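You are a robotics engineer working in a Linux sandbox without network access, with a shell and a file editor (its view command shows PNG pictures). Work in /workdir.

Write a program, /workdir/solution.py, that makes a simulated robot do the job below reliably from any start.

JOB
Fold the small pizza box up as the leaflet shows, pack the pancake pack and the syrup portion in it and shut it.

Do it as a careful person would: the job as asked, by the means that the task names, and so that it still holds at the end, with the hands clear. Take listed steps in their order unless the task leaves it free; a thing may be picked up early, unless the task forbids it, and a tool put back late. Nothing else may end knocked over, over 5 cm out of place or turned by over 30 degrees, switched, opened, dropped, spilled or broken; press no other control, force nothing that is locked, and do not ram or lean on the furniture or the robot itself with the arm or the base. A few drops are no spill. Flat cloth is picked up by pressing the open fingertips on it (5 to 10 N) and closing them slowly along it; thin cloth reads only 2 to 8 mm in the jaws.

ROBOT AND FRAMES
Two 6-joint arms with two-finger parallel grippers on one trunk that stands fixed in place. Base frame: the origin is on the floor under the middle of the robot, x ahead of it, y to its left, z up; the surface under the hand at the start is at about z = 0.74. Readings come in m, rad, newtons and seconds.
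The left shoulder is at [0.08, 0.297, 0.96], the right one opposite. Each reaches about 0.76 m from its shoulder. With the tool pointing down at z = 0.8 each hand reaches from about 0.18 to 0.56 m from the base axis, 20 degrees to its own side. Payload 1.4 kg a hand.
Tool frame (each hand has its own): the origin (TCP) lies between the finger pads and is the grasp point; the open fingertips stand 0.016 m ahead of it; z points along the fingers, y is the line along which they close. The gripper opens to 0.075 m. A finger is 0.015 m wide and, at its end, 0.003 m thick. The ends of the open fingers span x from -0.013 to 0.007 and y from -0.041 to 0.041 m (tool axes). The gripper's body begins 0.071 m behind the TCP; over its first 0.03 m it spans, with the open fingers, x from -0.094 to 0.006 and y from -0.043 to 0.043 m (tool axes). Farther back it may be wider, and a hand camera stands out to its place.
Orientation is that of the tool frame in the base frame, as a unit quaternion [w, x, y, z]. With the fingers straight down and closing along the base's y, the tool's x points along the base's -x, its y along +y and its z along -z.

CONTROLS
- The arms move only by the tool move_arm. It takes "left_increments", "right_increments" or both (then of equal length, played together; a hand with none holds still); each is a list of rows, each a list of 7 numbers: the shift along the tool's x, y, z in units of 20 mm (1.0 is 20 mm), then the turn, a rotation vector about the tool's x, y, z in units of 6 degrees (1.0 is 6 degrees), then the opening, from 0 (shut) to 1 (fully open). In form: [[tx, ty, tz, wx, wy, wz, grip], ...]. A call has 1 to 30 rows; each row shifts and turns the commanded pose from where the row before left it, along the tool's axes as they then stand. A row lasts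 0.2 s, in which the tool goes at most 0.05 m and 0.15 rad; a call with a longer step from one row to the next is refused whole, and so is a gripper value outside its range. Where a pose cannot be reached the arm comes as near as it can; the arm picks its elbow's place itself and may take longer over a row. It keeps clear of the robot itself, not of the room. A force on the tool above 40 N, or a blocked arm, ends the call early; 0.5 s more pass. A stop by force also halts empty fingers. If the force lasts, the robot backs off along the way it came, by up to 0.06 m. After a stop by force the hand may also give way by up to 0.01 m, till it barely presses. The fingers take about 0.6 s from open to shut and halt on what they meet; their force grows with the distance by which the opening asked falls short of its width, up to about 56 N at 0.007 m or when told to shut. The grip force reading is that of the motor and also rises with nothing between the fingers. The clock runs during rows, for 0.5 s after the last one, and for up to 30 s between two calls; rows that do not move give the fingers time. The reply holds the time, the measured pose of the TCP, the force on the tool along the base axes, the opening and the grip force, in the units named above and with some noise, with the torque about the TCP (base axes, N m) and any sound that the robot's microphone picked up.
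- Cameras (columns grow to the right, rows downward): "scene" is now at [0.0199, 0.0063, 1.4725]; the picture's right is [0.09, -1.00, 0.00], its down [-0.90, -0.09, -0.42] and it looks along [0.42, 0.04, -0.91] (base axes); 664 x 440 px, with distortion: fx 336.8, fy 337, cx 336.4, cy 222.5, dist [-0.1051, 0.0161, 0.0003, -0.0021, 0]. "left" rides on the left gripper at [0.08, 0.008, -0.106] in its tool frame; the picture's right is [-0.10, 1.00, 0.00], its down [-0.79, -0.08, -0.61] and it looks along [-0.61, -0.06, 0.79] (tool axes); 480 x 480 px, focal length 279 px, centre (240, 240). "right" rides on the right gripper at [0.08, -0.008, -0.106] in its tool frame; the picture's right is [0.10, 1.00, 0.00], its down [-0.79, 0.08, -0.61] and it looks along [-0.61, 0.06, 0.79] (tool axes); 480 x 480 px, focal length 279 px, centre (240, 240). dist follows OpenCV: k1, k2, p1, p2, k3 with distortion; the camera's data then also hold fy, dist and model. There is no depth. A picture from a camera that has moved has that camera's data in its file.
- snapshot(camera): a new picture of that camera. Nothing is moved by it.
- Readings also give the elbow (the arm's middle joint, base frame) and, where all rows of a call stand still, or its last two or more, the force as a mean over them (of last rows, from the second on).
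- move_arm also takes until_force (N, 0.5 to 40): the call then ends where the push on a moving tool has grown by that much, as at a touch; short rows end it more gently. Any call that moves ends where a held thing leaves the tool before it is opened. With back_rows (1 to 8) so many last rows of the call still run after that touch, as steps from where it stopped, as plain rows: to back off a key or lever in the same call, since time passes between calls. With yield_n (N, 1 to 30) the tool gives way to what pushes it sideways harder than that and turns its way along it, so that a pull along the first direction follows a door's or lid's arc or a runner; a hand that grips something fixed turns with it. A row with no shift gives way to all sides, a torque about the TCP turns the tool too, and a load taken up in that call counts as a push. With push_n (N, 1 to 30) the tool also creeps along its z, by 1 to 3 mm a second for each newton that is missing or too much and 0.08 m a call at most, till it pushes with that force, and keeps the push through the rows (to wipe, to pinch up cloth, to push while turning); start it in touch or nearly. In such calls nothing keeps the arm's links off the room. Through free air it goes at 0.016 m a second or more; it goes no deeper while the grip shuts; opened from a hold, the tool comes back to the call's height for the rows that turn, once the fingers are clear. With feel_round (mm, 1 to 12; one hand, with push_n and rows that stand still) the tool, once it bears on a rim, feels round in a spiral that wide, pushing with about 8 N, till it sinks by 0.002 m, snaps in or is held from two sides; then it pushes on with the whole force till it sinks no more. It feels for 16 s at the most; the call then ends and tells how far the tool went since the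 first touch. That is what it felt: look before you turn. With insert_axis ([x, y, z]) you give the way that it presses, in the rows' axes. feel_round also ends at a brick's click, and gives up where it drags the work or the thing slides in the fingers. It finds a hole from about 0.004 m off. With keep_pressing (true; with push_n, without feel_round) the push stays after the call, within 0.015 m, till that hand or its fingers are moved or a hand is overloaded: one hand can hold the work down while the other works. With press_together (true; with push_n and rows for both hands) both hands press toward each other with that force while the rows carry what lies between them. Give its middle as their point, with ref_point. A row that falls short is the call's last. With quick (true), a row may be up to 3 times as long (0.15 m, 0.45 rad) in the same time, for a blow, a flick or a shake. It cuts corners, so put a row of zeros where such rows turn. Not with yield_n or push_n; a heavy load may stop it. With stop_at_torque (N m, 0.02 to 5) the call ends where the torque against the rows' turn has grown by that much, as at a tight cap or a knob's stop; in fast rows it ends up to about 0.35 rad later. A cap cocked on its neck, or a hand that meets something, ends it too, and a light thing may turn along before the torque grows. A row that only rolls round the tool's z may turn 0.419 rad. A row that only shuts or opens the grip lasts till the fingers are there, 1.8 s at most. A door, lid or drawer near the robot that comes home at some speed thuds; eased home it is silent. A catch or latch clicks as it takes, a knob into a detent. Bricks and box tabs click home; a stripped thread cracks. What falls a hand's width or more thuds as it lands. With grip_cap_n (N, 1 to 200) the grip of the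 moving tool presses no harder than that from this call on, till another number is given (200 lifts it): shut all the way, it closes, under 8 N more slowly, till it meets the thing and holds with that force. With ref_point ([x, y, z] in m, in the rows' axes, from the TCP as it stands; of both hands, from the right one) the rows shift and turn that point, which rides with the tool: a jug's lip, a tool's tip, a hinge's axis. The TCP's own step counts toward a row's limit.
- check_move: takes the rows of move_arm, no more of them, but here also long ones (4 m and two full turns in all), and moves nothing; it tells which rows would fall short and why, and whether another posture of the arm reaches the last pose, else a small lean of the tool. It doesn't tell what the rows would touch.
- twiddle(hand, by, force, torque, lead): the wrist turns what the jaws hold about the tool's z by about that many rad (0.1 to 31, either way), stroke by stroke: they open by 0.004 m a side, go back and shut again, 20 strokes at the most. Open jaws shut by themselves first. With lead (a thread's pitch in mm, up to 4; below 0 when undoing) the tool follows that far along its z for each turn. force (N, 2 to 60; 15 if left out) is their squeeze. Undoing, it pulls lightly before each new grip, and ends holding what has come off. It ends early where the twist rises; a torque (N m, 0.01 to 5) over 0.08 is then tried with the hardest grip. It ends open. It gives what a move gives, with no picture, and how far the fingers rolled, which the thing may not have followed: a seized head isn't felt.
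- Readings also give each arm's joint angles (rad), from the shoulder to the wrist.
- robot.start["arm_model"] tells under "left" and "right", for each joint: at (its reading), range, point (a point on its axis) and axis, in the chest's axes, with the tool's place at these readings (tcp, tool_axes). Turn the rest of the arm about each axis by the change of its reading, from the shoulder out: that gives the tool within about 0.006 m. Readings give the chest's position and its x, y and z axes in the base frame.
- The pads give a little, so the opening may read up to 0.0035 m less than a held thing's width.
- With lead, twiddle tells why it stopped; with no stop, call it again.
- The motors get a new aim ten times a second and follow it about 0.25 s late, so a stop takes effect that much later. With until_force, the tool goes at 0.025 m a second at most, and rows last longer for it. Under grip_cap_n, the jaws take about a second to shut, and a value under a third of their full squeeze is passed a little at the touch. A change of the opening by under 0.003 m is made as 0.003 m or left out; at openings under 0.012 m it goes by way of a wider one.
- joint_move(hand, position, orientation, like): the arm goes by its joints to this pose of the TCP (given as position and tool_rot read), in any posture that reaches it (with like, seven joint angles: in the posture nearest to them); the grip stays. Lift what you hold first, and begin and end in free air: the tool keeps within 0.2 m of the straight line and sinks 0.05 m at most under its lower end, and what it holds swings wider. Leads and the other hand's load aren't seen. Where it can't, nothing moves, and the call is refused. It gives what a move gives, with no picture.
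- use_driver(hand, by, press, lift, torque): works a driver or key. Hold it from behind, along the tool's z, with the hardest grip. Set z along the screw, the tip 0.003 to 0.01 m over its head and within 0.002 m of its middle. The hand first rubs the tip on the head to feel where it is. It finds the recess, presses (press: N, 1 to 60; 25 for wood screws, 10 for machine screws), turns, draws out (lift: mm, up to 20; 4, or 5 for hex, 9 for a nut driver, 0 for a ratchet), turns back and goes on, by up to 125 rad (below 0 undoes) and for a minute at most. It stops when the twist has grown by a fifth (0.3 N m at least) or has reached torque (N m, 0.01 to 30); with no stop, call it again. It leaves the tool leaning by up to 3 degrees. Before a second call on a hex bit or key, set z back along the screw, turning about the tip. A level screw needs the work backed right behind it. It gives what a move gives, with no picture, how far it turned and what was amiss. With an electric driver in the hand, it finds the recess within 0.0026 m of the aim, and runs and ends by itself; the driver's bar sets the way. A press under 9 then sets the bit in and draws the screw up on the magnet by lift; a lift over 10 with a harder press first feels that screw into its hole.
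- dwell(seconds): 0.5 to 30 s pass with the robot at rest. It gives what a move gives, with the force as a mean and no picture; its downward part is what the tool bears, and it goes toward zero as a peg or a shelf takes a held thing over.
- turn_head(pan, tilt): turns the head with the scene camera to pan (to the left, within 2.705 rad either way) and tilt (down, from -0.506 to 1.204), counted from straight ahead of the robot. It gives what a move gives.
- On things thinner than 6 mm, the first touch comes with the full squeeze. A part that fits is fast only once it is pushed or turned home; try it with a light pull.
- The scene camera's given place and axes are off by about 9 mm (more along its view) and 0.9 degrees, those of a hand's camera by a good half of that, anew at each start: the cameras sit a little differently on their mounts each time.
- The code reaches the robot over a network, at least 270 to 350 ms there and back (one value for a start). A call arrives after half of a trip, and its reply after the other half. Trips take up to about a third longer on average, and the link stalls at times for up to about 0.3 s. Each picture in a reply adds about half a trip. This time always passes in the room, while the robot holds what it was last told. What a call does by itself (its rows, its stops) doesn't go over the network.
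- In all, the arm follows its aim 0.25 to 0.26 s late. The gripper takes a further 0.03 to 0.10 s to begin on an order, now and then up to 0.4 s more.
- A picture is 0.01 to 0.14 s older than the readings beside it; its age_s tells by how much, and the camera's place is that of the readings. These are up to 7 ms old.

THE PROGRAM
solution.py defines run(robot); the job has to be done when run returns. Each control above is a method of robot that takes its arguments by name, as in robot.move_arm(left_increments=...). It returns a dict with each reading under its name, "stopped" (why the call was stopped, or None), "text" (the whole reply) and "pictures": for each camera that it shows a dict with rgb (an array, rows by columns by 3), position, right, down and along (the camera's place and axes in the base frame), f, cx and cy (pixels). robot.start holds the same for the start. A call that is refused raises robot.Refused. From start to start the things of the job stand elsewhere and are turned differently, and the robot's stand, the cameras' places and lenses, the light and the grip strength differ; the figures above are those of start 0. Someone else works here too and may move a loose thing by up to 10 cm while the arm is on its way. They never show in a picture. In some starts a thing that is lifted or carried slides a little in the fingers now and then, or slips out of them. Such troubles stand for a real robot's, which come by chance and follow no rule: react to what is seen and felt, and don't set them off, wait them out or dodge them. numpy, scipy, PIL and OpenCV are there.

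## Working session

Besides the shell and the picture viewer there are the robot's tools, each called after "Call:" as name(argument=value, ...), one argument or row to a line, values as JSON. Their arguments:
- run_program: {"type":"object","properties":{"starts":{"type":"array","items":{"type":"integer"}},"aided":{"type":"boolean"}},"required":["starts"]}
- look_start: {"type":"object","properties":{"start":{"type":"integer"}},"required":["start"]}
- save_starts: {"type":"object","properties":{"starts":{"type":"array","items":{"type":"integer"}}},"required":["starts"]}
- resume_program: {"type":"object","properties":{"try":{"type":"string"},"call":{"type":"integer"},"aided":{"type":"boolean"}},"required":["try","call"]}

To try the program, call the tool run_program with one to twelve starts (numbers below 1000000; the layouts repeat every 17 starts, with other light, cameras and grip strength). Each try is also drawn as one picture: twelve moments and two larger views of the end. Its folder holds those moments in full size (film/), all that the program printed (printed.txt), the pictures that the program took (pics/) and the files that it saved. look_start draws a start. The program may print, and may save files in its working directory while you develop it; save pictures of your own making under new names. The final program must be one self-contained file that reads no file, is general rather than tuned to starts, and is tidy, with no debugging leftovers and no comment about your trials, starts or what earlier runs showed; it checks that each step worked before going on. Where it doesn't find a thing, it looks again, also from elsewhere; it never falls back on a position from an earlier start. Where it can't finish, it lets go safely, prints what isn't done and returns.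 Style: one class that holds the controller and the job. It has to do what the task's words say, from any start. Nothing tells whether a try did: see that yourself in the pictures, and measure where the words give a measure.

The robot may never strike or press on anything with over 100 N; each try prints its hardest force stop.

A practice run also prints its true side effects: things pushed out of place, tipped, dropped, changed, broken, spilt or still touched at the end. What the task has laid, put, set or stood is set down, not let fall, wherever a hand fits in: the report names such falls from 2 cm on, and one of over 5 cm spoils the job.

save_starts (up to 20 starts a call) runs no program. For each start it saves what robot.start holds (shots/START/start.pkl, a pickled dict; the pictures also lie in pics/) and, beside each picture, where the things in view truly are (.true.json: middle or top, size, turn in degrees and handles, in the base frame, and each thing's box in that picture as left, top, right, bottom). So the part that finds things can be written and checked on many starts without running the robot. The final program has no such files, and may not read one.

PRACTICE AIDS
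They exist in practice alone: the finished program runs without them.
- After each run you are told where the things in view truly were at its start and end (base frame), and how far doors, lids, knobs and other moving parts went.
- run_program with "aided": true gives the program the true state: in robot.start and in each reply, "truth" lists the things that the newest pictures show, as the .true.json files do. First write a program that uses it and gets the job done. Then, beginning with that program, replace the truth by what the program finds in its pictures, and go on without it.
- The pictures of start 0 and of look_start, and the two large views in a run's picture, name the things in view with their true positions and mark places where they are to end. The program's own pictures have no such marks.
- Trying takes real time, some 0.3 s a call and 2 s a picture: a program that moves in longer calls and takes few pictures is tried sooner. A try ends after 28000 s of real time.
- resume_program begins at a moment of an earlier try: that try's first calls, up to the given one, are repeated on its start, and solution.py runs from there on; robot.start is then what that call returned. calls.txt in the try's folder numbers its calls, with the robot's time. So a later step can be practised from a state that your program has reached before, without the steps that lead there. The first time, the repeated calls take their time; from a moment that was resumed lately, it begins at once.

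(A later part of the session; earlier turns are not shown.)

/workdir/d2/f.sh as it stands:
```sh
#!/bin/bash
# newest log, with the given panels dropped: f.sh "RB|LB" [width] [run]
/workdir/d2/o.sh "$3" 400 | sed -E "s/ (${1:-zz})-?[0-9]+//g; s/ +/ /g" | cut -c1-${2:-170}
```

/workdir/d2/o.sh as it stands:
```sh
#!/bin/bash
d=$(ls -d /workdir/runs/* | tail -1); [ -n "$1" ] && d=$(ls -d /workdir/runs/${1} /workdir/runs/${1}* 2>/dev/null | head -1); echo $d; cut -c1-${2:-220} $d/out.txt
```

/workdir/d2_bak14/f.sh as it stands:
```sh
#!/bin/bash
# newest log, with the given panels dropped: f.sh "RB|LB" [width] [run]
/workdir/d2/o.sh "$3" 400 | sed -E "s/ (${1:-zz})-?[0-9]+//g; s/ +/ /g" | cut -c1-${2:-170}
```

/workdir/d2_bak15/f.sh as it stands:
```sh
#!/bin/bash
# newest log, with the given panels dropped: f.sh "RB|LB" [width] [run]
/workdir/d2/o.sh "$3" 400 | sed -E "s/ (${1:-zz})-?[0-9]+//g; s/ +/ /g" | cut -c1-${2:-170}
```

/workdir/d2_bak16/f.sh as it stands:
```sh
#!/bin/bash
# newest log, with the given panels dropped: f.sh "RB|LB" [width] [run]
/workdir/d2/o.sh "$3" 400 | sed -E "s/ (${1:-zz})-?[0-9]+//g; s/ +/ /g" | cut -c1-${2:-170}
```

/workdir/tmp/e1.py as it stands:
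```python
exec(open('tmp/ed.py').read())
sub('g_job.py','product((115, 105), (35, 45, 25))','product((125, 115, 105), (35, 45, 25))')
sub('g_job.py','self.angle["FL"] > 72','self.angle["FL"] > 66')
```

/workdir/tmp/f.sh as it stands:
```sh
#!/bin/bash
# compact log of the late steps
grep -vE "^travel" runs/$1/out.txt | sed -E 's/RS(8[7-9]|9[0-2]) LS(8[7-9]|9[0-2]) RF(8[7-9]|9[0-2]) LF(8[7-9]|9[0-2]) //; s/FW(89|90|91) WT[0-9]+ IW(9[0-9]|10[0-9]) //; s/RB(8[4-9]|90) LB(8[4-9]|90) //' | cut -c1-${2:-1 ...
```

```bash
cd /workdir; cat d2/e_see.py; cat d2/y_dev.py d2/e1.py d2/e2.py d2/e3.py
```

```text
    # ---- Seeing

    def camera(self, name, given, flaws, skew):
        """The true pose of a camera from the given one."""
        p, R = given
        if name in HANDS:
            c, C = self.mount[name]
            p, R = true_pose(name, flaws[name], p - R @ C.T @ c, R @ C.T)
            p, R = p + R @ c, R @ C
        return p + R @ skew[name][:3], R @ expm(skew[name][3:])

    def look(self, name):
        picture = self.robot.snapshot(camera=name)["pictures"][name]
        view = dict(picture, name=name, given=given_pose(picture))
        view["p"], view["R"] = self.camera(name, view["given"], self.flaws, self.skew)
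        solids = []
        for hand in HANDS:
            (p, R), width = self.pose(hand), self.width(hand)
            solids += [p + (FINGER + width / 2 * Y) * (1, side, 1) @ R.T for side in (1, -1)] + [p + PALM @ R.T]
            if self.laden(hand):
                solids.append(p + CUBE * (SIZES[self.wanted] / 2 + (8, 4, 16)) @ R.T)
            if hand != name:
                solids += [c + (r + (3 if link == 3 else -7)) * BALL for c, (link, *_, r) in zip(hull(hand, p, R, width)[SOLID], HULL[SOLID])]
        if self.edge and name == "scene":
            solids.append(vec(90, 0, 845) + CUBE * (76, 420, 3))
        return develop(view, paint(view, solids), paint(view, slabs(self.box, self.angle) if self.edge else []))

    def survey(self):
        """Finds the flat blank with the arms out of the way. If its lid lies to the left, the job is done in mirror image."""
        flat = slabs(ROOM, self.angle)
        for pan, tilt in ((0.05, 1.12), (0.05, 0.95), (0.4, 1.1), (-0.3, 1.1)):
            self.reply = self.robot.turn_head(pan=pan, tilt=tilt)
            view = self.look("scene")
            pose = match(view, view["brown"], flat, TABLE_TOP, 600, np.arange(0, 360, 4))[1]
            (origin, axes), _, share, _ = align([dict(view)], pose, self.angle, dict(box=(30, 8), scene=(7, 0.7)), (6, 4, 3, 2, 2))
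            if share > 0.6:
                mirrored = axes[0, 0] > 0
                self.box = origin, axes * vec(-1 if mirrored else 1, 1, 1)
                self.front, self.back = HANDS[::-1] if mirrored else HANDS
                self.edge, self.leaflet = self.edge or find_edge(view), find_leaflet(view)
                return view
        raise Unfinished("the blank is not to be seen")

    def vantage(self, hand, target, swing, pitch, roll, distance):
        """The waypoint in the room from which a hand's camera has the target above its fingers."""
        ray = target - FOOT[hand]
        R = down(np.degrees(np.arctan2(ray[1], ray[0])) + swing, pitch, roll)
        return step(target - R @ (self.mount[hand][0] + distance * unit(vec(-0.35, 0, 1))), R, width=OPEN)

    def visit(self, hand, targets, way):
        """Brings a hand's camera to one of the targets from a given side, if there is room for that."""
        for distance, target in itertools.product((230, 280, 330), targets):
            goal = self.vantage(hand, target, *way, distance)
            rows = self.rows(hand, [goal], ROOM)
            if self.margin({hand: rows}) > 25 and self.clearance(hand, rows)[0] > 50:
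                self.travel(hand, goal, ROOM)
                return True
        return False

    def tour(self, hand):
        """Pictures of the blank from many sides."""
        targets = sorted((self.box[0] + self.box[1] @ vec(x, y, 0) for x in (0, 60, -60) for y in (-70, 20, 110, 200)),
                         key=lambda p: np.linalg.norm(p - FOOT[hand] * (0, 0.5, 1) - 400 * X))
        views = [self.look(hand) for way in VIEWPOINTS if self.visit(hand, targets, way)]
        self.park(hand)
        return views

    def calibrate(self, views):
        """Finds the arms' flaws and the cameras' skew that explain where the views show the blank and the fingertips."""
        doubt = np.r_[6, 6, 9, [0.011] * 3, [3.3, 3.3, 6, 0.006, 0.006, 0.005] * 2,
                      np.tile(np.r_[8, 3, 1.3, np.radians([0.5, 0.15, 0.3, 1.9, 1.7, 2.8]), 1, 1.1, 1.1], 2), 30, 30, 0.1]
        tips = {hand: (FINGERTIP + self.width(hand) / 2 * Y) * np.array([(1, 1, 1), (1, -1, 1)]) for hand in HANDS}
        mine = {name: [view for view in views if view["name"] == name] for name in ("scene", *HANDS)}

        def unpack(x):
            x = x * doubt
            flaws = {hand: USUAL_FLAWS[hand] + d for hand, d in zip(HANDS, x[18:42].reshape(2, 12))}
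            return flaws, dict(zip(mine, x[:18].reshape(3, 6))), vec(*x[42:44], 0), expm(x[44] * Z)

        def predicted(name, given, flaws, skew, shift, spin):
            p, R = self.camera(name, given, flaws, skew)
            return self.box[0] + (p - self.box[0] - shift) @ spin, spin.T @ R

        def tip_pixels(hand, skew):
            c, C = self.mount[hand]
            return project(dict(mine[hand][0], p=c + C @ skew[:3], R=C @ expm(skew[3:])), tips[hand])

        def sighted(view, first):
            if first and view["name"] in HANDS:
                swivel(view, self.box)
                align([view], self.box, self.angle, {view["name"]: (25, 8)}, (20, 14, 10))
            *_, share, information = align([view], self.box, self.angle, {view["name"]: (25, 8)}, (7, 5, 3, 2, 2))
            spread = np.linalg.inv(information[-7:, -7:] + np.diag(vec(*[100] * 3, 1, 1, 1, 0.4) ** -2))[:6, :6] / 3
            weight = np.linalg.cholesky(np.linalg.inv(spread + np.diag(vec(*[0.4] * 3, *[0.0012] * 3) ** 2))).T
            return *view["given"], view["p"], view["R"], weight * (share > 0.6)

        def misfits(x):
            model = unpack(x)
            errors = [(tip_pixels(hand, model[1][hand]) - seen[hand]).ravel() / 0.5 for hand in HANDS]
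            for name, (c, C, p, R, weight) in sightings.items():
                c, C = predicted(name, (c, C), *model)
                error = apply(weight, np.c_[c - p, logm(C @ R.swapaxes(1, 2))])
                errors.append((error / (1 + (error ** 2).sum(1, keepdims=True) / 25) ** 0.25).ravel())
            return np.concatenate(errors + [x])

        x = np.zeros(len(doubt))
        light = {hand: np.percentile([view["light"] for view in mine[hand]], 80, axis=0) for hand in HANDS}
        seen = {hand: [fingertip(light[hand], guess) for guess in tip_pixels(hand, np.zeros(6))] for hand in HANDS}
        for first in (True, False):
            for view in views:
                view["p"], view["R"] = predicted(view["name"], view["given"], *unpack(x))
            sightings = {name: columns([sighted(view, first) for view in mine[name]], 0, range(5)) for name in mine}
            fit = least_squares(misfits, x, max_nfev=12)
            x = fit.x
        self.debug = fit.fun
        self.flaws, self.skew, shift, spin = unpack(x)
        self.box = self.box[0] + shift, spin @ self.box[1]
        for hand in HANDS:
            self.aim[hand] = (*true_pose(hand, self.flaws[hand], *self.command[hand]), *self.aim[hand][2:])

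    def clutter(self, view, but=None):
        """The pixels of the leaflet and of the things to pack."""
        origin, axes, size = self.leaflet
        solids = [origin + CUBE * (size + 8) @ axes.T] + [p + SKINS[name] @ R.T for name, (p, R) in self.goods().items() if name != but]
        return cv2.dilate(paint(view, solids), np.ones((5, 5))) > 0

    def spot(self, name, view, pose, reach, in_box=False):
        """The score and the pose of a thing to pack in a view. It is warmer than the table, and both redder and paler than the card."""
        card, tint = paint(view, slabs(self.box, self.angle)), view["tint"]
        odd = np.where(cv2.dilate(card, np.ones((5, 5))), 0, (tint - 0.05) / 0.025)
        inside = (cv2.erode(card, np.ones((5, 5))) > 0) & np.isfinite(tint)
        if in_box and inside.any():
            odd[inside] = 8 * np.abs(tint[inside] / np.median(tint[inside]) - 1.05) - 3
        odd = np.float32(np.where(self.clutter(view, name), 0, np.nan_to_num(np.clip(odd, -1, 1))))
        for reach, turns in ((reach, np.arange(0, 180, 9)), (25, np.arange(-12, 13, 3))):
            score, pose = match(view, odd, [SKINS[name]], pose, reach, turns if SIZES[name][0] > SIZES[name][1] else [0])
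        return score, pose

    def find(self, name, views):
        """Seeks a thing all over the table and in the box, looking from elsewhere while it doesn't show."""
        self.things.pop(name, None)
        places = [(TABLE_TOP, 700)] + [(self.box, 110, True)] * self.locked
        lookouts = product([self.box[0]] * self.locked + [vec(420, y, TABLE) for y in (380, -380, 150, -150)], VIEWPOINTS[:2], HANDS)
        for target, way, hand in [(None, None, None)] + lookouts:
            if hand:
                self.park(self.other(hand))
                views = [self.look("scene"), self.look(hand)] if self.visit(hand, [target], way) else []
            score, (p, R) = max([(0, ROOM)] + [self.spot(name, view, *place) for view in views for place in places], key=lambda found: found[0])
            if score > 0.55:
                inside = (p - self.box[0]) @ self.box[1], self.box[1].T @ R
                if self.locked and np.abs(inside[0] + SKINS[name] @ inside[1].T - 4 * Y).max() < 78:
                    self.packed[name] = inside
                else:
                    self.things[name] = p, R
                return
        raise Unfinished(f"the {name} is not to be seen")

    def bent(self):
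        """The creases that have been worked and are free to move."""
        fixed = [*LOCKED] * bool(self.locked or self.tray) + ["RB", "LB"] * ("BW" in self.worked) + ["RW", "LW"] * self.wings_in() + ["WT"]
        return [name for name in CREASES if name in self.worked and name not in fixed]

    def fit(self, views, expected, loose, start=None):
        """Fits the box to the views, searching through all angles of the loose creases. Returns how well it fits, the box and its angles."""
        spread = {name: 3 if name in self.bent() else 0.1 for name in CREASES} | dict.fromkeys(loose, 6) | {"WT": 0.5}
        spread.update(box=(25, 6), scene=(0.7, 0.07), left=(1.5, 0.4), right=(1.5, 0.4))
        box, angle, _, _ = align([dict(views[0])], start or self.box, expected, spread, (12, 8, 5, 3))
        for _ in range(2):
            for crease in loose:
                tried = angle[crease] + np.arange(-120, 120, 1.5 if crease in ("BW", "LID") else 3)
                tried = [a for a in tried if LEAST.get(crease, -3) <= a <= MOST.get(crease, 95)] or [expected[crease]]
                angle[crease] = max(tried, key=lambda a: evidence(views, box, angle | {crease: a}, crease) - min(abs(a - expected[crease]) / 4, 7))
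            copies = [dict(view) for view in views]
            box, angle, share, _ = align(copies, box, angle, spread | {"box": (4, 1.5)}, (5, 3, 2, 2) if loose else (9, 5, 3, 2, 2))
            if share > 0.93:
                break
        return share - 2 * np.mean([misfit(view, box, angle) for view in copies]), box, angle

    def perceive(self, views, loose):
        """Fits the box where it is expected. Failing that, seeks it all round, in the other shapes that it may have taken."""
        for view in views:
            view["clutter"] = self.clutter(view)
        best = self.fit(views, self.angle, loose)
        if best[0] < 0.85:
            shapes = LID_SHAPES if "BW" in self.bent() else FRONT_SHAPES if "FW" in self.bent() else []
            starts = []
            for shape in [{}] + shapes:
                angle = self.angle | shape
                found = match(views[0], np.where(views[0]["clutter"], 0, views[0]["brown"]), slabs(ROOM, angle), self.box, 170, np.arange(-42, 43, 6))[1]
                for box in (self.box, found):
                    box, fitted, share, _ = align([dict(views[0])], box, angle, dict.fromkeys(shape, 8) | dict(box=(25, 6), scene=(0.7, 0.07)), (10, 6, 4, 3))
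                    starts.append((share - 2 * misfit(views[0], box, fitted), fitted, box))
            for (_, angle, box), creases in itertools.product(sorted(starts, key=lambda start: -start[0])[:3], (self.bent(), [])):
                quality, *fit = self.fit(views, angle, creases, box)
                best = max(best, (quality - 0.04, *fit), key=lambda fit: fit[0])
                if best[0] > 0.85:
                    break
        return best

    def faces_box(self, hand):
        (p, R), (c, C) = self.pose(hand), self.mount[hand]
        local = (np.concatenate(slabs(self.box, self.angle)) - p - R @ c) @ R @ C
        return (np.abs(local[:, :2]).max(1) < 0.8 * local[:, 2]).mean() > 0.15

    def see(self, least=0.62, **guess):
        """Looks at the box and the things. The creases named have just been worked, and may stand near the angles given."""
        self.angle.update(guess)
        self.worked.update(guess)
        for _ in range(2):
            views = [self.look(name) for name in ("scene", *filter(self.faces_box, HANDS))]
            self.share, box, angle = self.perceive(views, [name for name in guess if name != "WT"])
            if self.share > 0.72:
                break
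        if self.share < least:
            raise Mishap("the box is not as expected")
        self.box, self.angle = box, angle
        views += [self.look(hand) for hand in HANDS if self.wanted in self.things and not self.faces_box(hand)
                  and np.linalg.norm(self.aim[hand][0] - self.things[self.wanted][0]) < 130]
        for name, pose in self.things.items():
            score, pose = max((self.spot(name, view, pose, 130) for view in views), key=lambda found: found[0])
            if score > 0.58:
                self.things[name] = pose
        return views

import pickle,time
np.set_printoptions(precision=0,suppress=True,linewidth=200)
SHORT={'right side':'RS','left side':'LS','right front ear':'RF','left front ear':'LF','right back ear':'RB','left back ear':'LB','front wall':'FW','wall top':'WT','inner wall':'IW','back wall':'BW','lid':'LID','right lid wing':'RW','left lid wing':'LW','lid flap':'FL'}
def out(*a): open('out.txt','a').write(' '.join(map(str,a)).replace('. ',' ').replace('.]',']').replace('np.float64','').replace('np.int64','')+'\n')
def I(v): return '['+' '.join(str(int(round(x))) for x in v)+']'
QUIET=True
CAMS=('scene','left','right')
class Dev(PizzaBoxJob):
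    def __init__(s,robot):
        s.logs=[]; s.T={k:0 for k in SHORT.values()}; s.tr={}; s.ncall=0; s.fresh=set(); s.front,s.back=HANDS
        class Rb:
            start=robot.start if len(robot.start.get('pictures',()))==3 else pickle.load(open('/workdir/shots/15/start.pkl','rb')); Refused=robot.Refused
            def __getattr__(_,k):
                def f(**a):
                    r=getattr(robot,k)(**a); s.ncall+=1; s.absorb(r); s.last=r; return r
                return f
        s.absorb(robot.start)
        PizzaBoxJob.__init__(s,Rb())
    def absorb(s,r):
        s.fresh=set()
        for t in r.get('truth') or []:
            n=t['name'].replace('small pizza box ',''); s.tr[n]=t; s.fresh.add(SHORT.get(n,n))
            if n in SHORT: s.T[SHORT[n]]=t['now']
    def trueangles(s):
        sw={'RS':'LS','RF':'LF','RB':'LB','RW':'LW'}; sw.update({v:k for k,v in sw.items()})
        return dict(s.T) if s.front=='left' else {sw.get(k,k):v for k,v in s.T.items()}
    def truebox(s):
        t=s.tr['small pizza box']; return vec(t['centre'][0]*1000,t['centre'][1]*1000,TABLE),turn(Z,t['yaw'])*(1 if s.front=='left' else vec(-1,1,1))
    def memo(s): return pickle.loads(pickle.dumps({k:v for k,v in vars(s).items() if k not in('robot','logs','reply','last') and not callable(v)}))
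    def look(s,name):
        v=PizzaBoxJob.look(s,name)
        s.logs.append(dict(cam=name,n=s.ncall,pic=s.last['pictures'][name],r={k:x for k,x in s.reply.items() if k not in('pictures','truth','arm_model','text')},memo=s.memo()))
        return v
    def calibrate(s,views):
        PizzaBoxJob.calibrate(s,views)
        if not s.tr: return
        c,C=s.truebox(); Q=s.box[1]@C.T; s.gauge=(s.box[0]-Q@c,Q); out('gauge',I(s.box[0]-c),'chi2 %.1f'%(s.debug**2).mean(),len(views))
    def mapped(s,p,R): return s.gauge[0]+s.gauge[1]@p,s.gauge[1]@R
    def truething(s,n): t=s.tr[n]; return s.mapped(vec(t['centre'][0]*1000,t['centre'][1]*1000,TABLE),turn(Z,t['yaw']))
    def see(s,least=.62,**guess):
        s.angle.update(guess); s.worked.update(guess); s.guess=guess; k=len(s.logs); was=s.box[0]
        try: views=PizzaBoxJob.see(s,least,**guess)
        except Mishap: out('   see[%d]'%s.ncall,s.state(),'sh%.2f'%s.share,'ERR lost'); raise
        fr=set().union(*[l['memo']['fresh'] for l in s.logs[k:]]); s.logs.append(dict(n=s.ncall,memo=s.memo(),r=s.logs[-1]['r'],seen=1)); bad=''
        if s.tr:
            if s.front!='left': fr={ {'R':'L','L':'R'}[k[0]]+k[1] if k in('RS','LS','RF','LF','RB','LB','RW','LW') else k for k in fr}
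            box=s.mapped(*s.truebox()); A=s.trueangles(); d=(s.box[0]-box[0])@box[1]; Q=box[1].T@s.box[1]; dy=np.degrees(np.arctan2(Q[1,0],Q[0,0]))
            e={k:s.angle[k]-A[k] for k in A if k in fr}
            if 'IW' in e: e['IW']+=s.angle['WT']-A['WT']
            e.pop('WT',0); bad=' '.join('%s%+d'%kv for kv in e.items() if abs(kv[1])>5)
            if 'small pizza box' in fr and (np.abs(d).max()>3 or abs(dy)>1.2): bad+=' d%s y%.1f'%(I(d[:2]),dy)
            for n in s.things:
                d=np.linalg.norm(s.things[n][0]-s.truething(n)[0])
                if n in fr and d>12: bad+=' %s%d'%(n[:3],d)
        if np.linalg.norm(was-s.box[0])>12: bad+=' MOVED%d'%np.linalg.norm(was-s.box[0])
        if guess or bad or s.share<.8: out('   see[%d]'%s.ncall,s.state() if s.tr else ' '.join('%s%.0f'%(k,v) for k,v in s.angle.items() if abs(v)>3),'sh%.2f'%s.share,'ERR '+bad if bad else '')
        return views
    def spot(s,name,view,pose,reach,in_box=False):
        r=PizzaBoxJob.spot(s,name,view,pose,reach,in_box)
        if reach!=130: s.spots=getattr(s,'spots',[])+['%s%s%.2f'%(view['name'][0],'B' if in_box else 'T',r[0])]
        return r
    def find(s,name,views):
        s.spots=[]; PizzaBoxJob.find(s,name,views); p=s.goods()[name][0]
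        out('  # inbox' if name in s.packed else '  # found',name[:3],I((p-s.box[0])@s.box[1]),' '.join(s.spots),'err%d'%np.linalg.norm(p-s.truething(name)[0]) if name in s.tr and hasattr(s,'gauge') else '')
    def state(s):
        t=s.tr.get('small pizza box')
        if not t: return ''
        return 'box%s y%.0f%s '%(I(s.truebox()[0][:2]),t['yaw'],' t%s z%s'%(t['tilt'],t['centre'][2]) if t['tilt'] else '')+' '.join('%s%.0f'%(k,v) for k,v in s.trueangles().items() if abs(v)>1.9)
    def note(s,*a): out('  #',*a)
    def audit(s,rows):
        m=s.margins(rows); bad={('%s %s'%(k[0][0],k[1]) if k!='arms' else k):int(v) for k,v in m.items() if v<5}
        if bad: out('  tight',bad)
    def show(s,rows,tag,halted):
        r=s.reply; s.logs.append(dict(tag=tag,n=s.ncall,memo=s.memo(),r={k:v for k,v in r.items() if k not in('pictures','truth','text')}))
        if tag in('','travel') and not halted and 'heard' not in r: return
        o='%s[%d]'%(tag,s.ncall); c,B=s.box
        for h in rows:
            p,R=s.pose(h); o+=' %s%s e%s F%s'%(h[0],I((p-c)@B),I((p-s.aim[h][0])@B),I(-vec(*r[h+'_ft_force'])@B))
            if s.width(h)>.5: o+=' w%.0f/%.0f'%(s.width(h),r[h+'_finger_force'])
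            e=np.degrees(logm(R@s.aim[h][1].T))@B
            if abs(e).max()>2.5: o+=' r'+I(e)
        ex=[(k[:25],str(r[k])[:70]) for k in r if k not in s.robot.start and not any(w in k for w in('allow','mean','so far','truth','stopped'))]
        out(o,'|',s.state(),ex or '',(r['stopped'] or '')[:70])
    def resume(s,run,n):
        import glob
        l=[l for l in pickle.load(open(glob.glob('/workdir/runs/%s*/log.pkl'%run)[0],'rb')) if l['n']<=n][-1]
        vars(s).update(l['memo']); s.worked=l['memo'].get('worked') or {k for k,v in s.angle.items() if abs(v)>2.5}; s.calibrated=True; s.locked=bool(s.locked); s.angle={k:float(v) for k,v in s.angle.items()}; s.inset=l['memo'].get('inset',19); s.clicks=getattr(s,'clicks',0); s.wanted=getattr(s,'wanted',None); s.ncall=n; s.reply=l['r']
    def save(s): pickle.dump(s.logs,open('log.pkl','wb'))
def run(robot):
    j=Dev(robot); t=time.time()
    try: experiment(j)
    except Unfinished as e: out('UNFINISHED',e)
    except Exception: import traceback; out(''.join(traceback.format_exc().splitlines(True)[-9:]))
    finally: out('END robot %.0f s, real %.0f s, cpu %.0f s, calls %d'%(j.reply['time_s'],time.time()-t,time.process_time(),j.ncall)); j.save()
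    if QUIET:
        try: j.show=j.audit=j.note=lambda *a:0; j.let_go(); robot.turn_head(pan=2.5,tilt=-.4)
        except Exception: pass
def experiment(j):
    j.let_go()
    for s in j.steps(): j.attempt(*s)
def experiment(j):
    j.resume(*RES); j.angle.update(PRE); j.let_go(); j.take_stock()
    for s in j.steps()[FROM:]: j.attempt(*s)
CAMS=('scene',)
def experiment(j):
    j.resume(*RES)
    for s in j.steps()[6:]:
        if not s[1](): j.note("==",s[0],j.ncall); s[2](*s[3:])
```

```bash
cd /workdir; cat d2/c_card.py | head -0; cat d2/c_vision.py
```

```text
# ---- Pictures. A view is a picture's lens and colour maps with the camera's true place p and axes R.
def given_pose(picture):
    u, _, v = np.linalg.svd(np.c_[picture["right"], picture["down"], picture["along"]])
    return 1000 * vec(*picture["position"]), u @ v


def project(view, points):
    """Pixels of points in the room; far outside the picture for those that the camera can't see."""
    x, y, z = np.moveaxis((points - view["p"]) @ view["R"], -1, 0)
    x, y = x / np.maximum(z, 15), y / np.maximum(z, 15)
    k1, k2, p1, p2, k3 = view.get("dist", [0] * 5)
    r = np.minimum(x * x + y * y, 2.5)
    d = 1 + r * (k1 + r * (k2 + r * k3))
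    u = view["f"] * (x * d + 2 * p1 * x * y + p2 * (r + 2 * x * x)) + view["cx"] - 0.5
    v = view.get("fy", view["f"]) * (y * d + p1 * (r + 2 * y * y) + 2 * p2 * x * y) + view["cy"] - 0.5
    return np.where((z > 15)[..., None], np.stack([u, v], -1), -1e4)


def pick(image, pixels, outside=np.nan):
    flat = np.float32(pixels).reshape(-1, pixels.shape[-2], 2)
    values = [cv2.remap(np.float32(image), part, None, cv2.INTER_LINEAR, borderValue=outside) for part in np.array_split(flat, 1 + len(flat) // 30000)]
    return np.concatenate(values).reshape(pixels.shape[:-1])


def paint(view, solids):
    """The pixels covered by convex solids, each given by points on it."""
    mask = np.zeros(view["rgb"].shape[:2], np.uint8)
    for points in solids:
        pixels = project(view, points)
        pixels = pixels[np.abs(pixels).max(1) < 5e3]
        if len(pixels) > 2:
            cv2.fillConvexPoly(mask, cv2.convexHull(np.int32(8 * pixels + 0.5)), 1, shift=3)
    return mask


def develop(view, hidden, card):
    """Adds the maps: log brightness, warmth of colour, brown (1) against grey (-1) with 0 for unknown, and contrast."""
    rgb = cv2.GaussianBlur(np.float32(view["rgb"]), (0, 0), 0.7)
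    light, tint = np.log(rgb.mean(2) + 4), (rgb[..., 0] - rgb[..., 2]) / (rgb.sum(2) + 30)
    around = (hidden | card) == 0
    grey = around & (tint < 0.1) & (light > np.percentile(light[around] if around.any() else light, 40))
    cast, level = (np.median(tint[grey]), np.median(light[grey])) if grey.any() else (0, light.mean())
    brown = np.clip((tint - cast - 0.095) / 0.04, -1, 1)
    dark = cv2.morphologyEx(np.uint8((light < level - 0.75) & (brown < 0)), cv2.MORPH_OPEN, np.ones((4, 4)))
    unknown = cv2.dilate(dark, np.ones((5, 5))) | hidden
    contrast = np.log(cv2.GaussianBlur(sum(part ** 2 for part in np.gradient(light)), (0, 0), 0.8 if view["name"] == "scene" else 1.8) + 1e-6) / 2
    contrast -= np.percentile(contrast[(brown > 0) | grey & (tint > cast)], 60)
    view.update(light=light, tint=np.where(unknown, np.nan, tint - cast), brown=np.where(unknown, 0, brown), hidden=hidden,
                contrast=np.where(cv2.dilate(unknown, np.ones((3, 3))), np.nan, contrast))
    return view


BALL = unit(np.array(list(itertools.product((-1, 0, 1), repeat=3)), float))
CUBE = np.array(list(itertools.product((-1, 1), repeat=3)), float)
FINGER = np.array([(x, y, z) for z, xs, ys in ((1, (-9, 7), (-1.5, 5)), (-85, (-60, 9), (-1.5, 32))) for x in xs for y in ys], float)
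PALM = vec(-42, 0, -104) + CUBE * (50, 50, 17)
FINGERTIP = vec(5.3, 1.6, -0.5)  # the corner that a hand's camera sees uppermost, from the jaw's face


def edging(outline, gap=6):
    """Points along an outline, in the middle of the card's thickness, and the outward direction at each."""
    corners, points = np.c_[outline, np.full(len(outline), 1.5)], []
    for a, b in zip(corners, np.roll(corners, -1, 0)):
        n = int(np.linalg.norm(b - a) / gap)
        points += [(a + (b - a) * (i + 0.5) / n, unit(np.cross(b - a, Z))) for i in range(n)]
    return np.array(points).swapaxes(0, 1)


def fences(outline):
    """Eight lines (a, b, c) round an outline, with a x + b y + c below zero inside."""
    corners = cv2.convexHull(np.float32(outline))[:, 0]
    out = unit(np.roll(corners, -1, 0) - corners)[:, ::-1] * (1, -1)
    return np.resize(np.c_[out, -(out * corners).sum(1)], (8, 3))


def lineage(name):
    return [name] + lineage(PANELS[name][0]) if PANELS[name][0] else []


CREASES = list(PANELS)[1:]
EDGES = {name: edging(panel[3]) for name, panel in PANELS.items()}
SLABS = {name: np.array([p + z * Z for p in np.r_[EDGES[name][0][::4], np.c_[panel[3], np.full(len(panel[3]), 1.5)]] for z in (-1.5, 1.5)])
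         for name, panel in PANELS.items()}
HANGS_ON = np.array([[crease in lineage(name) for crease in CREASES] for name in PANELS for _ in EDGES[name][0]])
LEAST, MOST = dict(LID=-20, FL=-20, IW=-20), dict(IW=115)  # how far creases are bent at rest, where not from -3 to 95
# Shapes that the front wall and the lid may have sprung into.
LOCKED = dict(FW=90, WT=82, IW=98, RS=89, LS=89, RF=90, LF=90)
FRONT_SHAPES = [dict(FW=42, WT=5, IW=24), dict(FW=46, WT=25, IW=45), dict(FW=50, WT=42, IW=62, RS=77, LS=77, RF=76, LF=76), LOCKED]
LID_SHAPES = [dict(BW=wall, LID=lid) for wall, lid in ((12, 8), (30, 8), (12, 35), (32, 30), (52, 30), (30, 60), (55, 55), (40, 88), (80, 30), (87, 52), (89, 86))]
FENCES = np.array([fences(panel[3]) for panel in PANELS.values()])
FLAT_EDGE, FLAT_OUT = (np.concatenate(part) for part in zip(*EDGES.values()))


def free_edges(gap):
    """Which points of the panels' edges have no card this far beside them in the flat blank."""
    return (FENCES @ ((FLAT_EDGE + gap * FLAT_OUT) * (1, 1, 0) + Z).T).max(1).min(0) > 0


CUT = free_edges(0.8)


def slabs(box, angle):
    return [t + SLABS[name] @ Q.T for name, (t, Q) in placements(angle, box).items()]


def rim(placed):
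    """The points along the panels' edges in the room, the outward directions there, and the panels' normals."""
    return [np.concatenate(part) for part in zip(*[
        (t + EDGES[name][0] @ Q.T, EDGES[name][1] @ Q.T, np.tile(Q[:, 2], (len(EDGES[name][0]), 1))) for name, (t, Q) in placed.items()])]


def unhidden(view, placed, points):
    """Which of the points no panel hides from the camera."""
    shifts, axes = map(np.array, zip(*placed.values()))
    eye, local = ((p - shifts[:, None]) @ axes - 1.5 * Z for p in (view["p"], points))
    share = eye[..., 2:] / (eye[..., 2:] - local[..., 2:] + 1e-9)
    hit = eye + share * (local - eye)
    between = (share[..., 0] > 0) & ((1 - share[..., 0]) * np.linalg.norm(local - eye, axis=-1) > 5)
    return ~(between & (((hit + Z) @ FENCES.swapaxes(1, 2)).max(-1) < 0)).any(0)


def outline_gaps(view, box, angle, span):
    """How many pixels farther out than expected the card's edges lie in the picture.

    On the outline this goes by where the brown ends, and in front of other card by the contrast of the cut edge.
    Returns the points, the outward directions in the picture, the gaps, which points should show on the outline,
    and a weight for each.
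    """
    placed = placements(angle, box)
    middle, out, normal = rim(placed)
    sight = view["p"] - middle
    points = middle - normal * np.sign((sight * out).sum(1) * (sight * normal).sum(1))[:, None]
    pixels = project(view, points)
    across = unit(project(view, points + np.cross(normal, out)) - pixels)[:, ::-1] * (1, -1)
    across *= np.sign(((project(view, points + out) - pixels) * across).sum(1))[:, None]
    covered = pick(paint(view, slabs(box, angle)), pixels[:, None] + across[:, None] * vec(2.5, 4.5)[:, None], 1).max(1) > 0.3
    offsets = np.arange(-span - 2, span + 2.01, 0.5)
    line = across[:, None] * offsets[:, None]
    tint, contrast = pick(view["tint"], pixels[:, None] + line), pick(view["contrast"], project(view, middle)[:, None] + line)
    profile = np.nan_to_num(np.where(covered[:, None], 0.03 * contrast[:, 2:-2], tint[:, :-4] - tint[:, 4:]))
    offsets = offsets[2:-2]
    peak = (profile * (1 - 0.3 * np.abs(offsets) / span)).argmax(1)
    height = profile[np.arange(len(profile)), peak]
    share = np.maximum(profile - height[:, None] * np.where(covered, 0.8, 0.5)[:, None], 0) * (np.abs(offsets - offsets[peak, None]) < 2.1)
    known = np.isfinite(tint[:, len(offsets) // 2 - 2:][:, :9]).all(1)
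    weight = known * (height > 0.03) * np.where(covered, 0.3 * (CUT & unhidden(view, placed, middle)), 1)
    return np.where(covered[:, None], middle, points), across, share @ offsets / (share.sum(1) + 1e-9), known & ~covered, weight


def evidence(views, box, angle, crease):
    """How well the views bear out the cut edges of all that hangs on a crease."""
    placed, mine = placements(angle, box), HANGS_ON[:, CREASES.index(crease)]
    points, out, _ = (part[mine] for part in rim(placed))
    score = 0
    for view in views:
        contrast = np.nan_to_num(np.clip(pick(view["contrast"], project(view, points[None]))[0] - 0.9, -0.6, 1))
        grey = np.minimum(pick(view["brown"], project(view, (points - 4 * out)[None]), 0)[0], 0)
        score += contrast @ (CUT[mine] & unhidden(view, placed, points)) + 2 * grey.sum()
    return score


def misfit(view, box, angle):
    """The brown that joins the box's picture but lies outside it, and the grey inside it, as a share of its area."""
    mask, margin = paint(view, slabs(box, angle)), np.ones((5, 5) if view["name"] == "scene" else (11, 11))
    brown = np.where(view["clutter"], 0, view["brown"])
    labels = cv2.connectedComponents(np.uint8(brown > 0.5) | mask)[1]
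    stray = np.isin(labels, labels[mask > 0]) & (cv2.dilate(mask, margin) == 0)
    return (stray.sum() + (brown[cv2.erode(mask, margin) > 0] < -0.5).sum()) / max(mask.sum(), 100 * margin.size)


def align(views, box, angle, spread, spans):
    """Fits the box's place, its crease angles and the cameras' poses to the outlines in the views.

    `spread` holds how far each may be off: under "box" and under a camera's name (mm, degrees), under a crease's
    name in degrees. Returns the box, the angles, the share of the outline that fits, and the fit's information.
    """
    sigma = [np.r_[[spread.get("box", (0, 0))[0]] * 2, np.radians([spread.get("box", (0, 0))[1]] + [spread.get(c, 0) for c in CREASES])]]
    sigma += [np.r_[[spread[v["name"]][0]] * 3, [np.radians(spread[v["name"]][1])] * 3, 0.4] for v in views]
    sigma, angle = np.concatenate(sigma) + 1e-6, dict(angle)
    moved, n = np.zeros(len(sigma)), 3 + len(CREASES)
    for span in spans:
        placed, rows, gaps, trust, seen = placements(angle, box), [], [], [], 0
        for i, view in enumerate(views):
            size = 1 if view["name"] == "scene" or len(views) == 1 else 2
            points, across, gap, visible, weight = outline_gaps(view, box, angle, span * size)
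            found = weight > 0
            points, across, local = points[found], across[found], (points[found] - view["p"]) @ view["R"]
            pull = view["f"] / local[:, 2:] * np.c_[across, -(across * local[:, :2]).sum(1) / local[:, 2]] @ view["R"].T
            J = np.zeros((len(points), len(sigma)))
            J[:, :3] = np.c_[pull[:, :2], np.cross(points - box[0], pull)[:, 2]]
            for j, crease in enumerate(CREASES):
                (t, Q), (_, point, out, _) = placed[crease], PANELS[crease]
                J[:, 3 + j] = np.cross(points - t - Q @ vec(*point, 1.5), pull) @ np.cross(Q @ out, Q[:, 2]) * HANGS_ON[found, j]
            J[:, n + 7 * i:n + 7 * i + 7] = np.c_[-pull, -np.cross(points - view["p"], pull), visible[found]]
            rows.append(J / size)
            gaps.append((gap - visible * moved[n + 7 * i + 6])[found] / size)
            trust.append(weight[found])
            seen += visible.sum()
        J, gap, trust, change, scale = np.concatenate(rows), np.concatenate(gaps), np.concatenate(trust), 0 * moved, max(0.6, span / 5)
        for wide in (3, 1.5, 1, 1):
            weight = 0.25 * trust / (scale ** 2 + ((gap - J @ change) / wide) ** 2)
            information = J.T @ (J * weight[:, None])
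            change = np.linalg.solve(information + np.diag(sigma ** -2), J.T @ (weight * gap) - moved / sigma ** 2)
        moved += change
        box = box[0] + vec(*change[:2], 0), expm(change[2] * Z) @ box[1]
        angle.update({c: float(angle[c] + np.degrees(d)) for c, d in zip(CREASES, change[3:])})
        for view, d in zip(views, change[n:].reshape(-1, 7)):
            view.update(p=view["p"] + d[:3], R=expm(d[3:6]) @ view["R"])
    return box, angle, (np.abs(gap - J @ change)[trust == 1] < 1.5).sum() / max(seen, 40), information


def swivel(view, box):
    """Turns a roughly known camera till the flat blank is brown just inside its outline and grey just outside."""
    local = (box[0] + np.stack([FLAT_EDGE - 9 * FLAT_OUT, FLAT_EDGE + 9 * FLAT_OUT])[:, free_edges(9)] @ box[1].T - view["p"]) @ view["R"]
    turns = expm(np.radians(list(itertools.product(np.arange(-13.5, 14, 1.5), np.arange(-13.5, 14, 1.5), np.arange(-9, 10, 3)))))
    inner, outer = (pick(view["brown"], project(dict(view, p=0, R=np.eye(3)), ring @ turns), 0) for ring in local)
    view["R"] = view["R"] @ turns[(inner - outer).sum(1).argmax()]


def fingertip(light, guess):
    """The pixel of a dark finger's tip."""
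    u, v = np.int32(guess) - 32
    patch = cv2.resize(np.exp(light[v:v + 64, u:u + 64]), None, fx=4, fy=4, interpolation=cv2.INTER_CUBIC)
    _, labels, stats, _ = cv2.connectedComponentsWithStats(np.uint8(patch < (np.percentile(patch, 2) + np.median(patch)) / 2))
    rows, columns = np.nonzero(labels == 1 + stats[1:, cv2.CC_STAT_AREA].argmax())
    top = rows < rows.min() + 12
    return vec(u, v) + (vec(columns[top].mean(), rows[top].mean()) + 0.5) / 4 - 0.5


PITCH = 4.0
PLAN = np.mgrid[0:900:PITCH, -720:720:PITCH, TABLE:TABLE + 1][..., 0].transpose(1, 2, 0)


def match(view, image, solids, pose, reach, turns):
    """The score and the pose at which convex solids on the table cover a map best, within reach of a pose."""
    plan, best = pick(image, project(view, PLAN), 0), (-9, pose)
    allowed = np.linalg.norm(PLAN - pose[0], axis=-1) < reach
    for axes in turn(Z, turns) @ pose[1]:
        rays = [pose[0] + solid @ axes.T - view["p"] for solid in solids]
        shadows = [(view["p"] - pose[0] + ray * (TABLE - view["p"][2]) / np.minimum(ray[:, 2:], -60))[:, 1::-1] / PITCH for ray in rays]
        half = min(200, int(max(np.abs(part).max() for part in shadows)) + 6)
        shape = np.zeros((2 * half + 1,) * 2, np.uint8)
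        for part in shadows:
            cv2.fillConvexPoly(shape, cv2.convexHull(np.int32(8 * (part + half) + 0.5)), 1, shift=3)
        rim = cv2.dilate(shape, np.ones((7, 7))) - shape
        score = np.where(allowed, cv2.filter2D(plan, -1, np.float32(shape / shape.sum() - rim / rim.sum()) / 2, borderType=cv2.BORDER_CONSTANT), -9)
        if score.max() > best[0]:
            best = score.max(), (PLAN.reshape(-1, 3)[score.argmax()], axes)
    return best


def find_edge(view):
    """A point of the table's near edge and the direction from there across the table."""
    reach, heading = (a.ravel() for a in np.meshgrid(np.arange(130, 420, 4.0), np.arange(-30, 30.1, 1)))
    axes = turn(Z, heading)
    light = np.where(view["hidden"], np.nan, view["light"])
    line = lambda ahead: pick(light, project(view, (reach[:, None] * X + TABLE * Z + ahead * axes[..., 0])[:, None]
                                             + np.linspace(-360, 360, 40)[:, None] * axes[:, None, :, 1]))
    best = np.nan_to_num(np.clip(line(7) - line(-7), -0.5, 0.5)).sum(1).argmax()
    return vec(reach[best], 0, TABLE), axes[best, :, 0]


def find_leaflet(view):
    """The middle, the axes and the half sizes of the leaflet, a light sheet with brown drawings that leans back."""
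    half, length, lean = 210, 297, turn(Y, 27)
    light = np.where(view["hidden"] | (view["brown"] > 0.5), np.nan, view["light"])
    rim = [(y * Y, lean @ Z, -X) for y in np.linspace(-half, half, 16)[1:-1]]
    rim += [(side * half * Y + s * lean @ Z, -side * Y, side * Y) for side in (1, -1) for s in np.linspace(10, 200, 8)]
    inner, outer = np.array([(p + 7 * a, p + 7 * b) for p, a, b in rim]).swapaxes(0, 1)
    face = np.array([y * Y + s * lean @ Z for y in np.linspace(-170, 170, 6) for s in (45, 125, 200)])
    drawings = cv2.blur(np.float32(view["brown"] > 0), (25, 25))
    best = vec(660, 50, 0)
    for reach, gap in ((vec(240, 300, 36), vec(8, 15, 3)), (vec(10, 20, 4), vec(2, 4, 1))):
        poses = best + np.array(list(itertools.product(*[np.arange(-r, r + 0.1, g) for r, g in zip(reach, gap)])))
        axes = turn(Z, poses[:, 2])
        at = lambda image, points: pick(image, project(view, (poses * (1, 1, 0) + TABLE * Z)[:, None] + points @ axes.swapaxes(1, 2)))
        score = np.nan_to_num(np.clip(at(light, inner) - at(light, outer), -0.2, 0.2)).mean(1) / 0.2
        score += np.nan_to_num(np.minimum(at(drawings, face), 0.1)).mean(1) * 5
        best = poses[score.argmax()]
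    axes = turn(Z, best[2]) @ lean
    return vec(*best[:2], TABLE) + axes @ vec(15, 0, length / 2), axes, vec(15, half, length / 2)


# The things to pack: their sizes, and points on their skins.
SIZES = {"pancake pack": vec(115, 52, 22), "syrup portion": vec(48, 48, 18)}
SKINS = {"pancake pack": (CUBE + Z) * (56, 25, 10),
         "syrup portion": np.concatenate([turn(Z, np.arange(0, 360, 30)) @ point for point in (vec(24, 0, 18), vec(20, 0, 0))])}
# Their places in the box, and the headings of the hand that sets them there.
BERTHS = {"pancake pack": (vec(-28, 6, 0), (90, -90)), "syrup portion": (vec(38, 6, 0), (180, 0))}
```

```bash
cd /workdir; for s in 2 4; do echo "#### $s"; tmp/f.sh 122_start$s 200 | sed -n '/== shutting/,$p'; done
```

```text
#### 2
  # == shutting the lid 432
   see[436] box[382 143] y168 BW28 LID-2 RW64 LW64 FL63 sh0.73 
  tight {'arms': 3}
take[437] l[0 -81 31] e[0 2 1] F[1 0 0] w9/24 | box[382 143] y169 BW28 LID-2 RW64 LW64 FL63  
  # choose -3
  # route -20 21
  tight {'arms': -19}
  # MISHAP the way is blocked
  tight {'arms': -3}
   see[446] box[382 143] y169 BW28 LID-2 RW64 LW64 FL63 sh0.98 ERR RW+6
   see[449] box[382 143] y169 BW28 LID-2 RW64 LW64 FL63 sh0.97 ERR RW+5 LW-5
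take[450] l[-1 -81 30] e[-1 2 0] F[1 1 1] w9/28 | box[382 144] y168 BW28 LID-2 RW64 LW64 FL63  
  # choose 7
   see[454] box[382 144] y168 BW28 LID-2 RW64 LW64 FL63 sh0.98 ERR RW+5
rise[457] r[-65 23 166] e[1 0 1] F[-1 -2 -2] w75/0 | box[382 144] y168 BW90 LID22 RW64 LW64 FL63  
   see[461] box[384 158] y171 BW90 LID15 RW64 LW64 FL63 sh0.99 ERR  MOVED12
near[466] l[69 23 165] e[-2 3 2] F[0 0 0] w75/0 | box[384 158] y171 BW90 LID24 RW64 LW64 FL63  
wings[467] r[-43 25 165] e[-7 2 0] F[6 0 -1] w68/2 l[54 14 162] e[-1 -9 -2] F[-8 1 1] w47/2 | box[386 170] y174 BW90 LID27 RW113 LW64 FL63  
wings[468] r[-40 -24 136] e[-4 -3 13] F[5 0 -2] w68/1 l[48 -29 128] e[-8 -8 4] F[-2 0 -2] w47/1 | box[384 193] y-177 BW90 LID42 RW125 LW61 FL63  
  # MISHAP the lid has caught
  # route -4 20
   see[474] box[348 259] y-140 BW43 LID18 RW68 LW60 FL63 sh0.83 ERR  MOVED109
take[478] l[1 -84 29] e[1 -1 -1] F[0 -1 0] w9/26 | box[347 260] y-140 BW43 LID18 RW68 LW60 FL63  
  # place -761 -> 20 cost 9 [ 2 -2 -7]
slide[479] l[4 -84 28] e[4 -1 -2] F[-1 0 -2] w9/26 | box[387 211] y165 BW42 LID18 RW68 LW60 FL63  
  # choose 6
rise[487] r[-63 21 167] e[3 -2 2] F[-4 -4 -1] w75/0 | box[387 211] y165 BW84 LID30 RW68 LW60 FL62  
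   see[491] box[387 211] y165 BW84 LID30 RW68 LW60 FL62 sh1.00 
near[496] l[71 20 164] e[0 -1 1] F[0 0 -1] w75/1 | box[387 212] y165 BW86 LID31 RW68 LW60 FL62  
wings[497] r[-41 23 161] e[-5 0 -4] F[9 3 0] w68/2 l[54 16 162] e[-2 -7 -3] F[-5 0 0] w47/2 | box[386 211] y163 BW87 LID34 RW115 LW92 FL62  
wings[498] r[-37 -22 126] e[-1 -1 3] F[3 -2 0] w68/1 l[53 -29 122] e[-2 -8 -1] F[-4 1 -1] w47/2 | box[383 217] y163 BW90 LID53 RW118 LW95 FL62  
wings[499] r[-36 -35 104] e[0 -2 5] F[4 -1 -1] w68/2 l[53 -40 98] e[-2 -7 -1] F[-1 1 0] w47/1 | box[382 218] y164 BW90 LID65 RW119 LW95 FL62  
wings[500] r[-56 -14 141] e[4 0 -7] F[-3 -4 1] w75/0 l[86 -18 139] e[0 0 -2] F[1 1 0] w75/0 | box[381 218] y163 BW85 LID50 RW85 LW85 FL62  
   see[503] box[381 218] y163 BW85 LID50 RW85 LW85 FL62 sh1.00 
stop[508] r[0 97 30] e[0 2 2] F[0 -2 -1] w75/0 | box[381 219] y163 BW85 LID50 RW85 LW85 FL62  
lip[513] l[-1 -35 163] e[-1 0 3] F[1 0 -2] w75/0 | box[381 219] y163 BW85 LID50 RW85 LW85 FL62  
shut[514] r[-1 83 35] e[-1 -10 7] F[1 -3 1] w75/0 l[1 -41 60] e[1 5 2] F[-1 3 -3] w60/1 | box[384 228] y163 BW88 LID83 RW88 LW85 FL120  
shut[515] r[0 93 30] e[0 0 2] F[0 1 0] w75/0 l[1 -51 61] e[1 5 0] F[1 -1 -3] w75/1 | box[385 231] y163 BW89 LID87 RW88 LW85 FL92  
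shut[516] r[-1 133 86] e[-1 0 -2] F[1 1 0] w75/0 l[1 -54 107] e[1 1 -4] F[1 -1 0] w75/0 | box[385 231] y163 BW89 LID87 RW88 LW85 FL92  
   see[519] box[385 231] y163 BW89 LID87 RW88 LW85 FL92 sh1.00 ERR RW-6 FL-10 MOVED12
   see[523] box[385 231] y163 BW89 LID87 RW88 LW88 FL92 sh0.99 ERR BW+6 LID-6 RW-6 FL-10
press[524] l[-1 -81 52] e[-1 -3 -4] F[0 0 -19] | box[385 231] y163 BW89 LID91 RW88 LW88 FL88  
   see[528] box[385 231] y163 BW89 LID91 RW88 LW88 FL88 sh1.00 ERR BW+7 LID-9 RW-6
   see[531] box[385 231] y163 BW89 LID91 RW88 LW88 FL88 sh0.99 ERR BW+8 LID-10 RW-6
press[532] l[1 -80 52] e[1 -2 -4] F[0 0 -20] | box[385 231] y163 BW89 LID91 RW88 LW88 FL88  
   see[536] box[385 231] y163 BW89 LID91 RW88 LW88 FL88 sh1.00 ERR BW+8 LID-10 RW-6
   see[539] box[385 231] y163 BW89 LID91 RW88 LW88 FL88 sh0.99 ERR BW+7 LID-10 RW-6
press[540] l[1 -81 52] e[1 -3 -4] F[-1 -1 -19] | box[385 231] y163 BW89 LID91 RW88 LW88 FL87  
   see[544] box[385 231] y163 BW89 LID91 RW88 LW88 FL87 sh1.00 ERR BW+8 LID-10 RW-6
UNFINISHED shutting the lid failed again and again
END robot 1444 s, real 1571 s, cpu 291 s, calls 544
#### 4
  # == shutting the lid 394
  # choose -45
  # MISHAP there is no room
   see[396] box[399 34] y158 BW28 LID-2 RW65 LW64 FL57 sh0.97 
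take[400] l[0 -83 32] e[0 0 2] F[1 0 0] w9/25 | box[399 35] y158 BW28 LID-2 RW65 LW64 FL57  
  # choose 8
rise[407] r[-64 20 165] e[2 -3 1] F[-2 -2 0] w75/0 | box[399 35] y158 BW90 LID23 RW65 LW64 FL56  
   see[411] box[404 42] y160 BW90 LID19 RW65 LW64 FL56 sh0.99 
near[416] l[71 23 165] e[0 3 2] F[0 -2 -1] w75/0 | box[405 43] y160 BW90 LID22 RW65 LW64 FL56  
wings[417] r[-39 20 166] e[-2 -3 1] F[3 -2 0] w68/2 l[55 15 165] e[-1 -8 0] F[-6 0 -1] w47/2 | box[411 58] y157 BW90 LID22 RW109 LW103 FL56  
wings[418] r[-38 -26 128] e[-2 -5 4] F[4 -1 -1] w68/2 l[53 -29 125] e[-3 -9 1] F[-3 0 -1] w47/1 | box[408 57] y157 BW90 LID49 RW111 LW105 FL56  
wings[419] r[-36 -38 105] e[0 -5 6] F[4 0 -1] w68/1 l[55 -41 101] e[-1 -7 2] F[-4 0 -2] w47/1 | box[406 57] y157 BW90 LID62 RW111 LW105 FL56  
wings[420] r[-58 -16 145] e[2 -2 -3] F[-2 -1 0] w75/0 l[87 -19 140] e[1 -2 -1] F[1 0 1] w75/0 | box[400 58] y157 BW90 LID60 RW87 LW87 FL56  
   see[423] box[400 58] y157 BW90 LID60 RW87 LW87 FL56 sh0.98 ERR  MOVED16
stop[428] r[0 93 30] e[0 -2 2] F[-2 -2 0] w75/0 | box[400 58] y157 BW90 LID60 RW87 LW87 FL56  
lip[433] l[-1 -59 129] e[-1 0 5] F[1 0 0] w75/0 | box[400 58] y157 BW90 LID60 RW87 LW87 FL56  
shut[434] r[-1 84 35] e[-1 -9 7] F[0 -4 -1] w75/0 l[2 -44 58] e[2 2 0] F[-1 4 0] w60/1 | box[403 65] y157 BW90 LID82 RW88 LW87 FL113  
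shut[435] r[0 89 31] e[0 -4 3] F[0 0 0] w75/0 l[2 -53 61] e[2 2 0] F[1 0 -3] w75/0 | box[406 72] y157 BW89 LID88 RW88 LW87 FL92  
shut[436] r[2 132 86] e[2 -1 -2] F[0 1 0] w75/0 l[1 -54 109] e[1 2 -1] F[0 -1 -1] w75/0 | box[406 72] y157 BW89 LID88 RW88 LW87 FL92  
   see[439] box[406 72] y157 BW89 LID88 RW88 LW87 FL92 sh0.98 ERR LID+6 MOVED12
   see[443] box[406 72] y157 BW89 LID88 RW88 LW88 FL92 sh0.98 ERR LID+6
press[444] l[3 -81 50] e[3 -3 -6] F[0 -2 -19] | box[405 72] y157 BW89 LID91 RW88 LW88 FL88  
   see[447] box[405 72] y157 BW89 LID91 RW88 LW88 FL88 sh0.97 
END robot 1096 s, real 1238 s, cpu 206 s, calls 447
```

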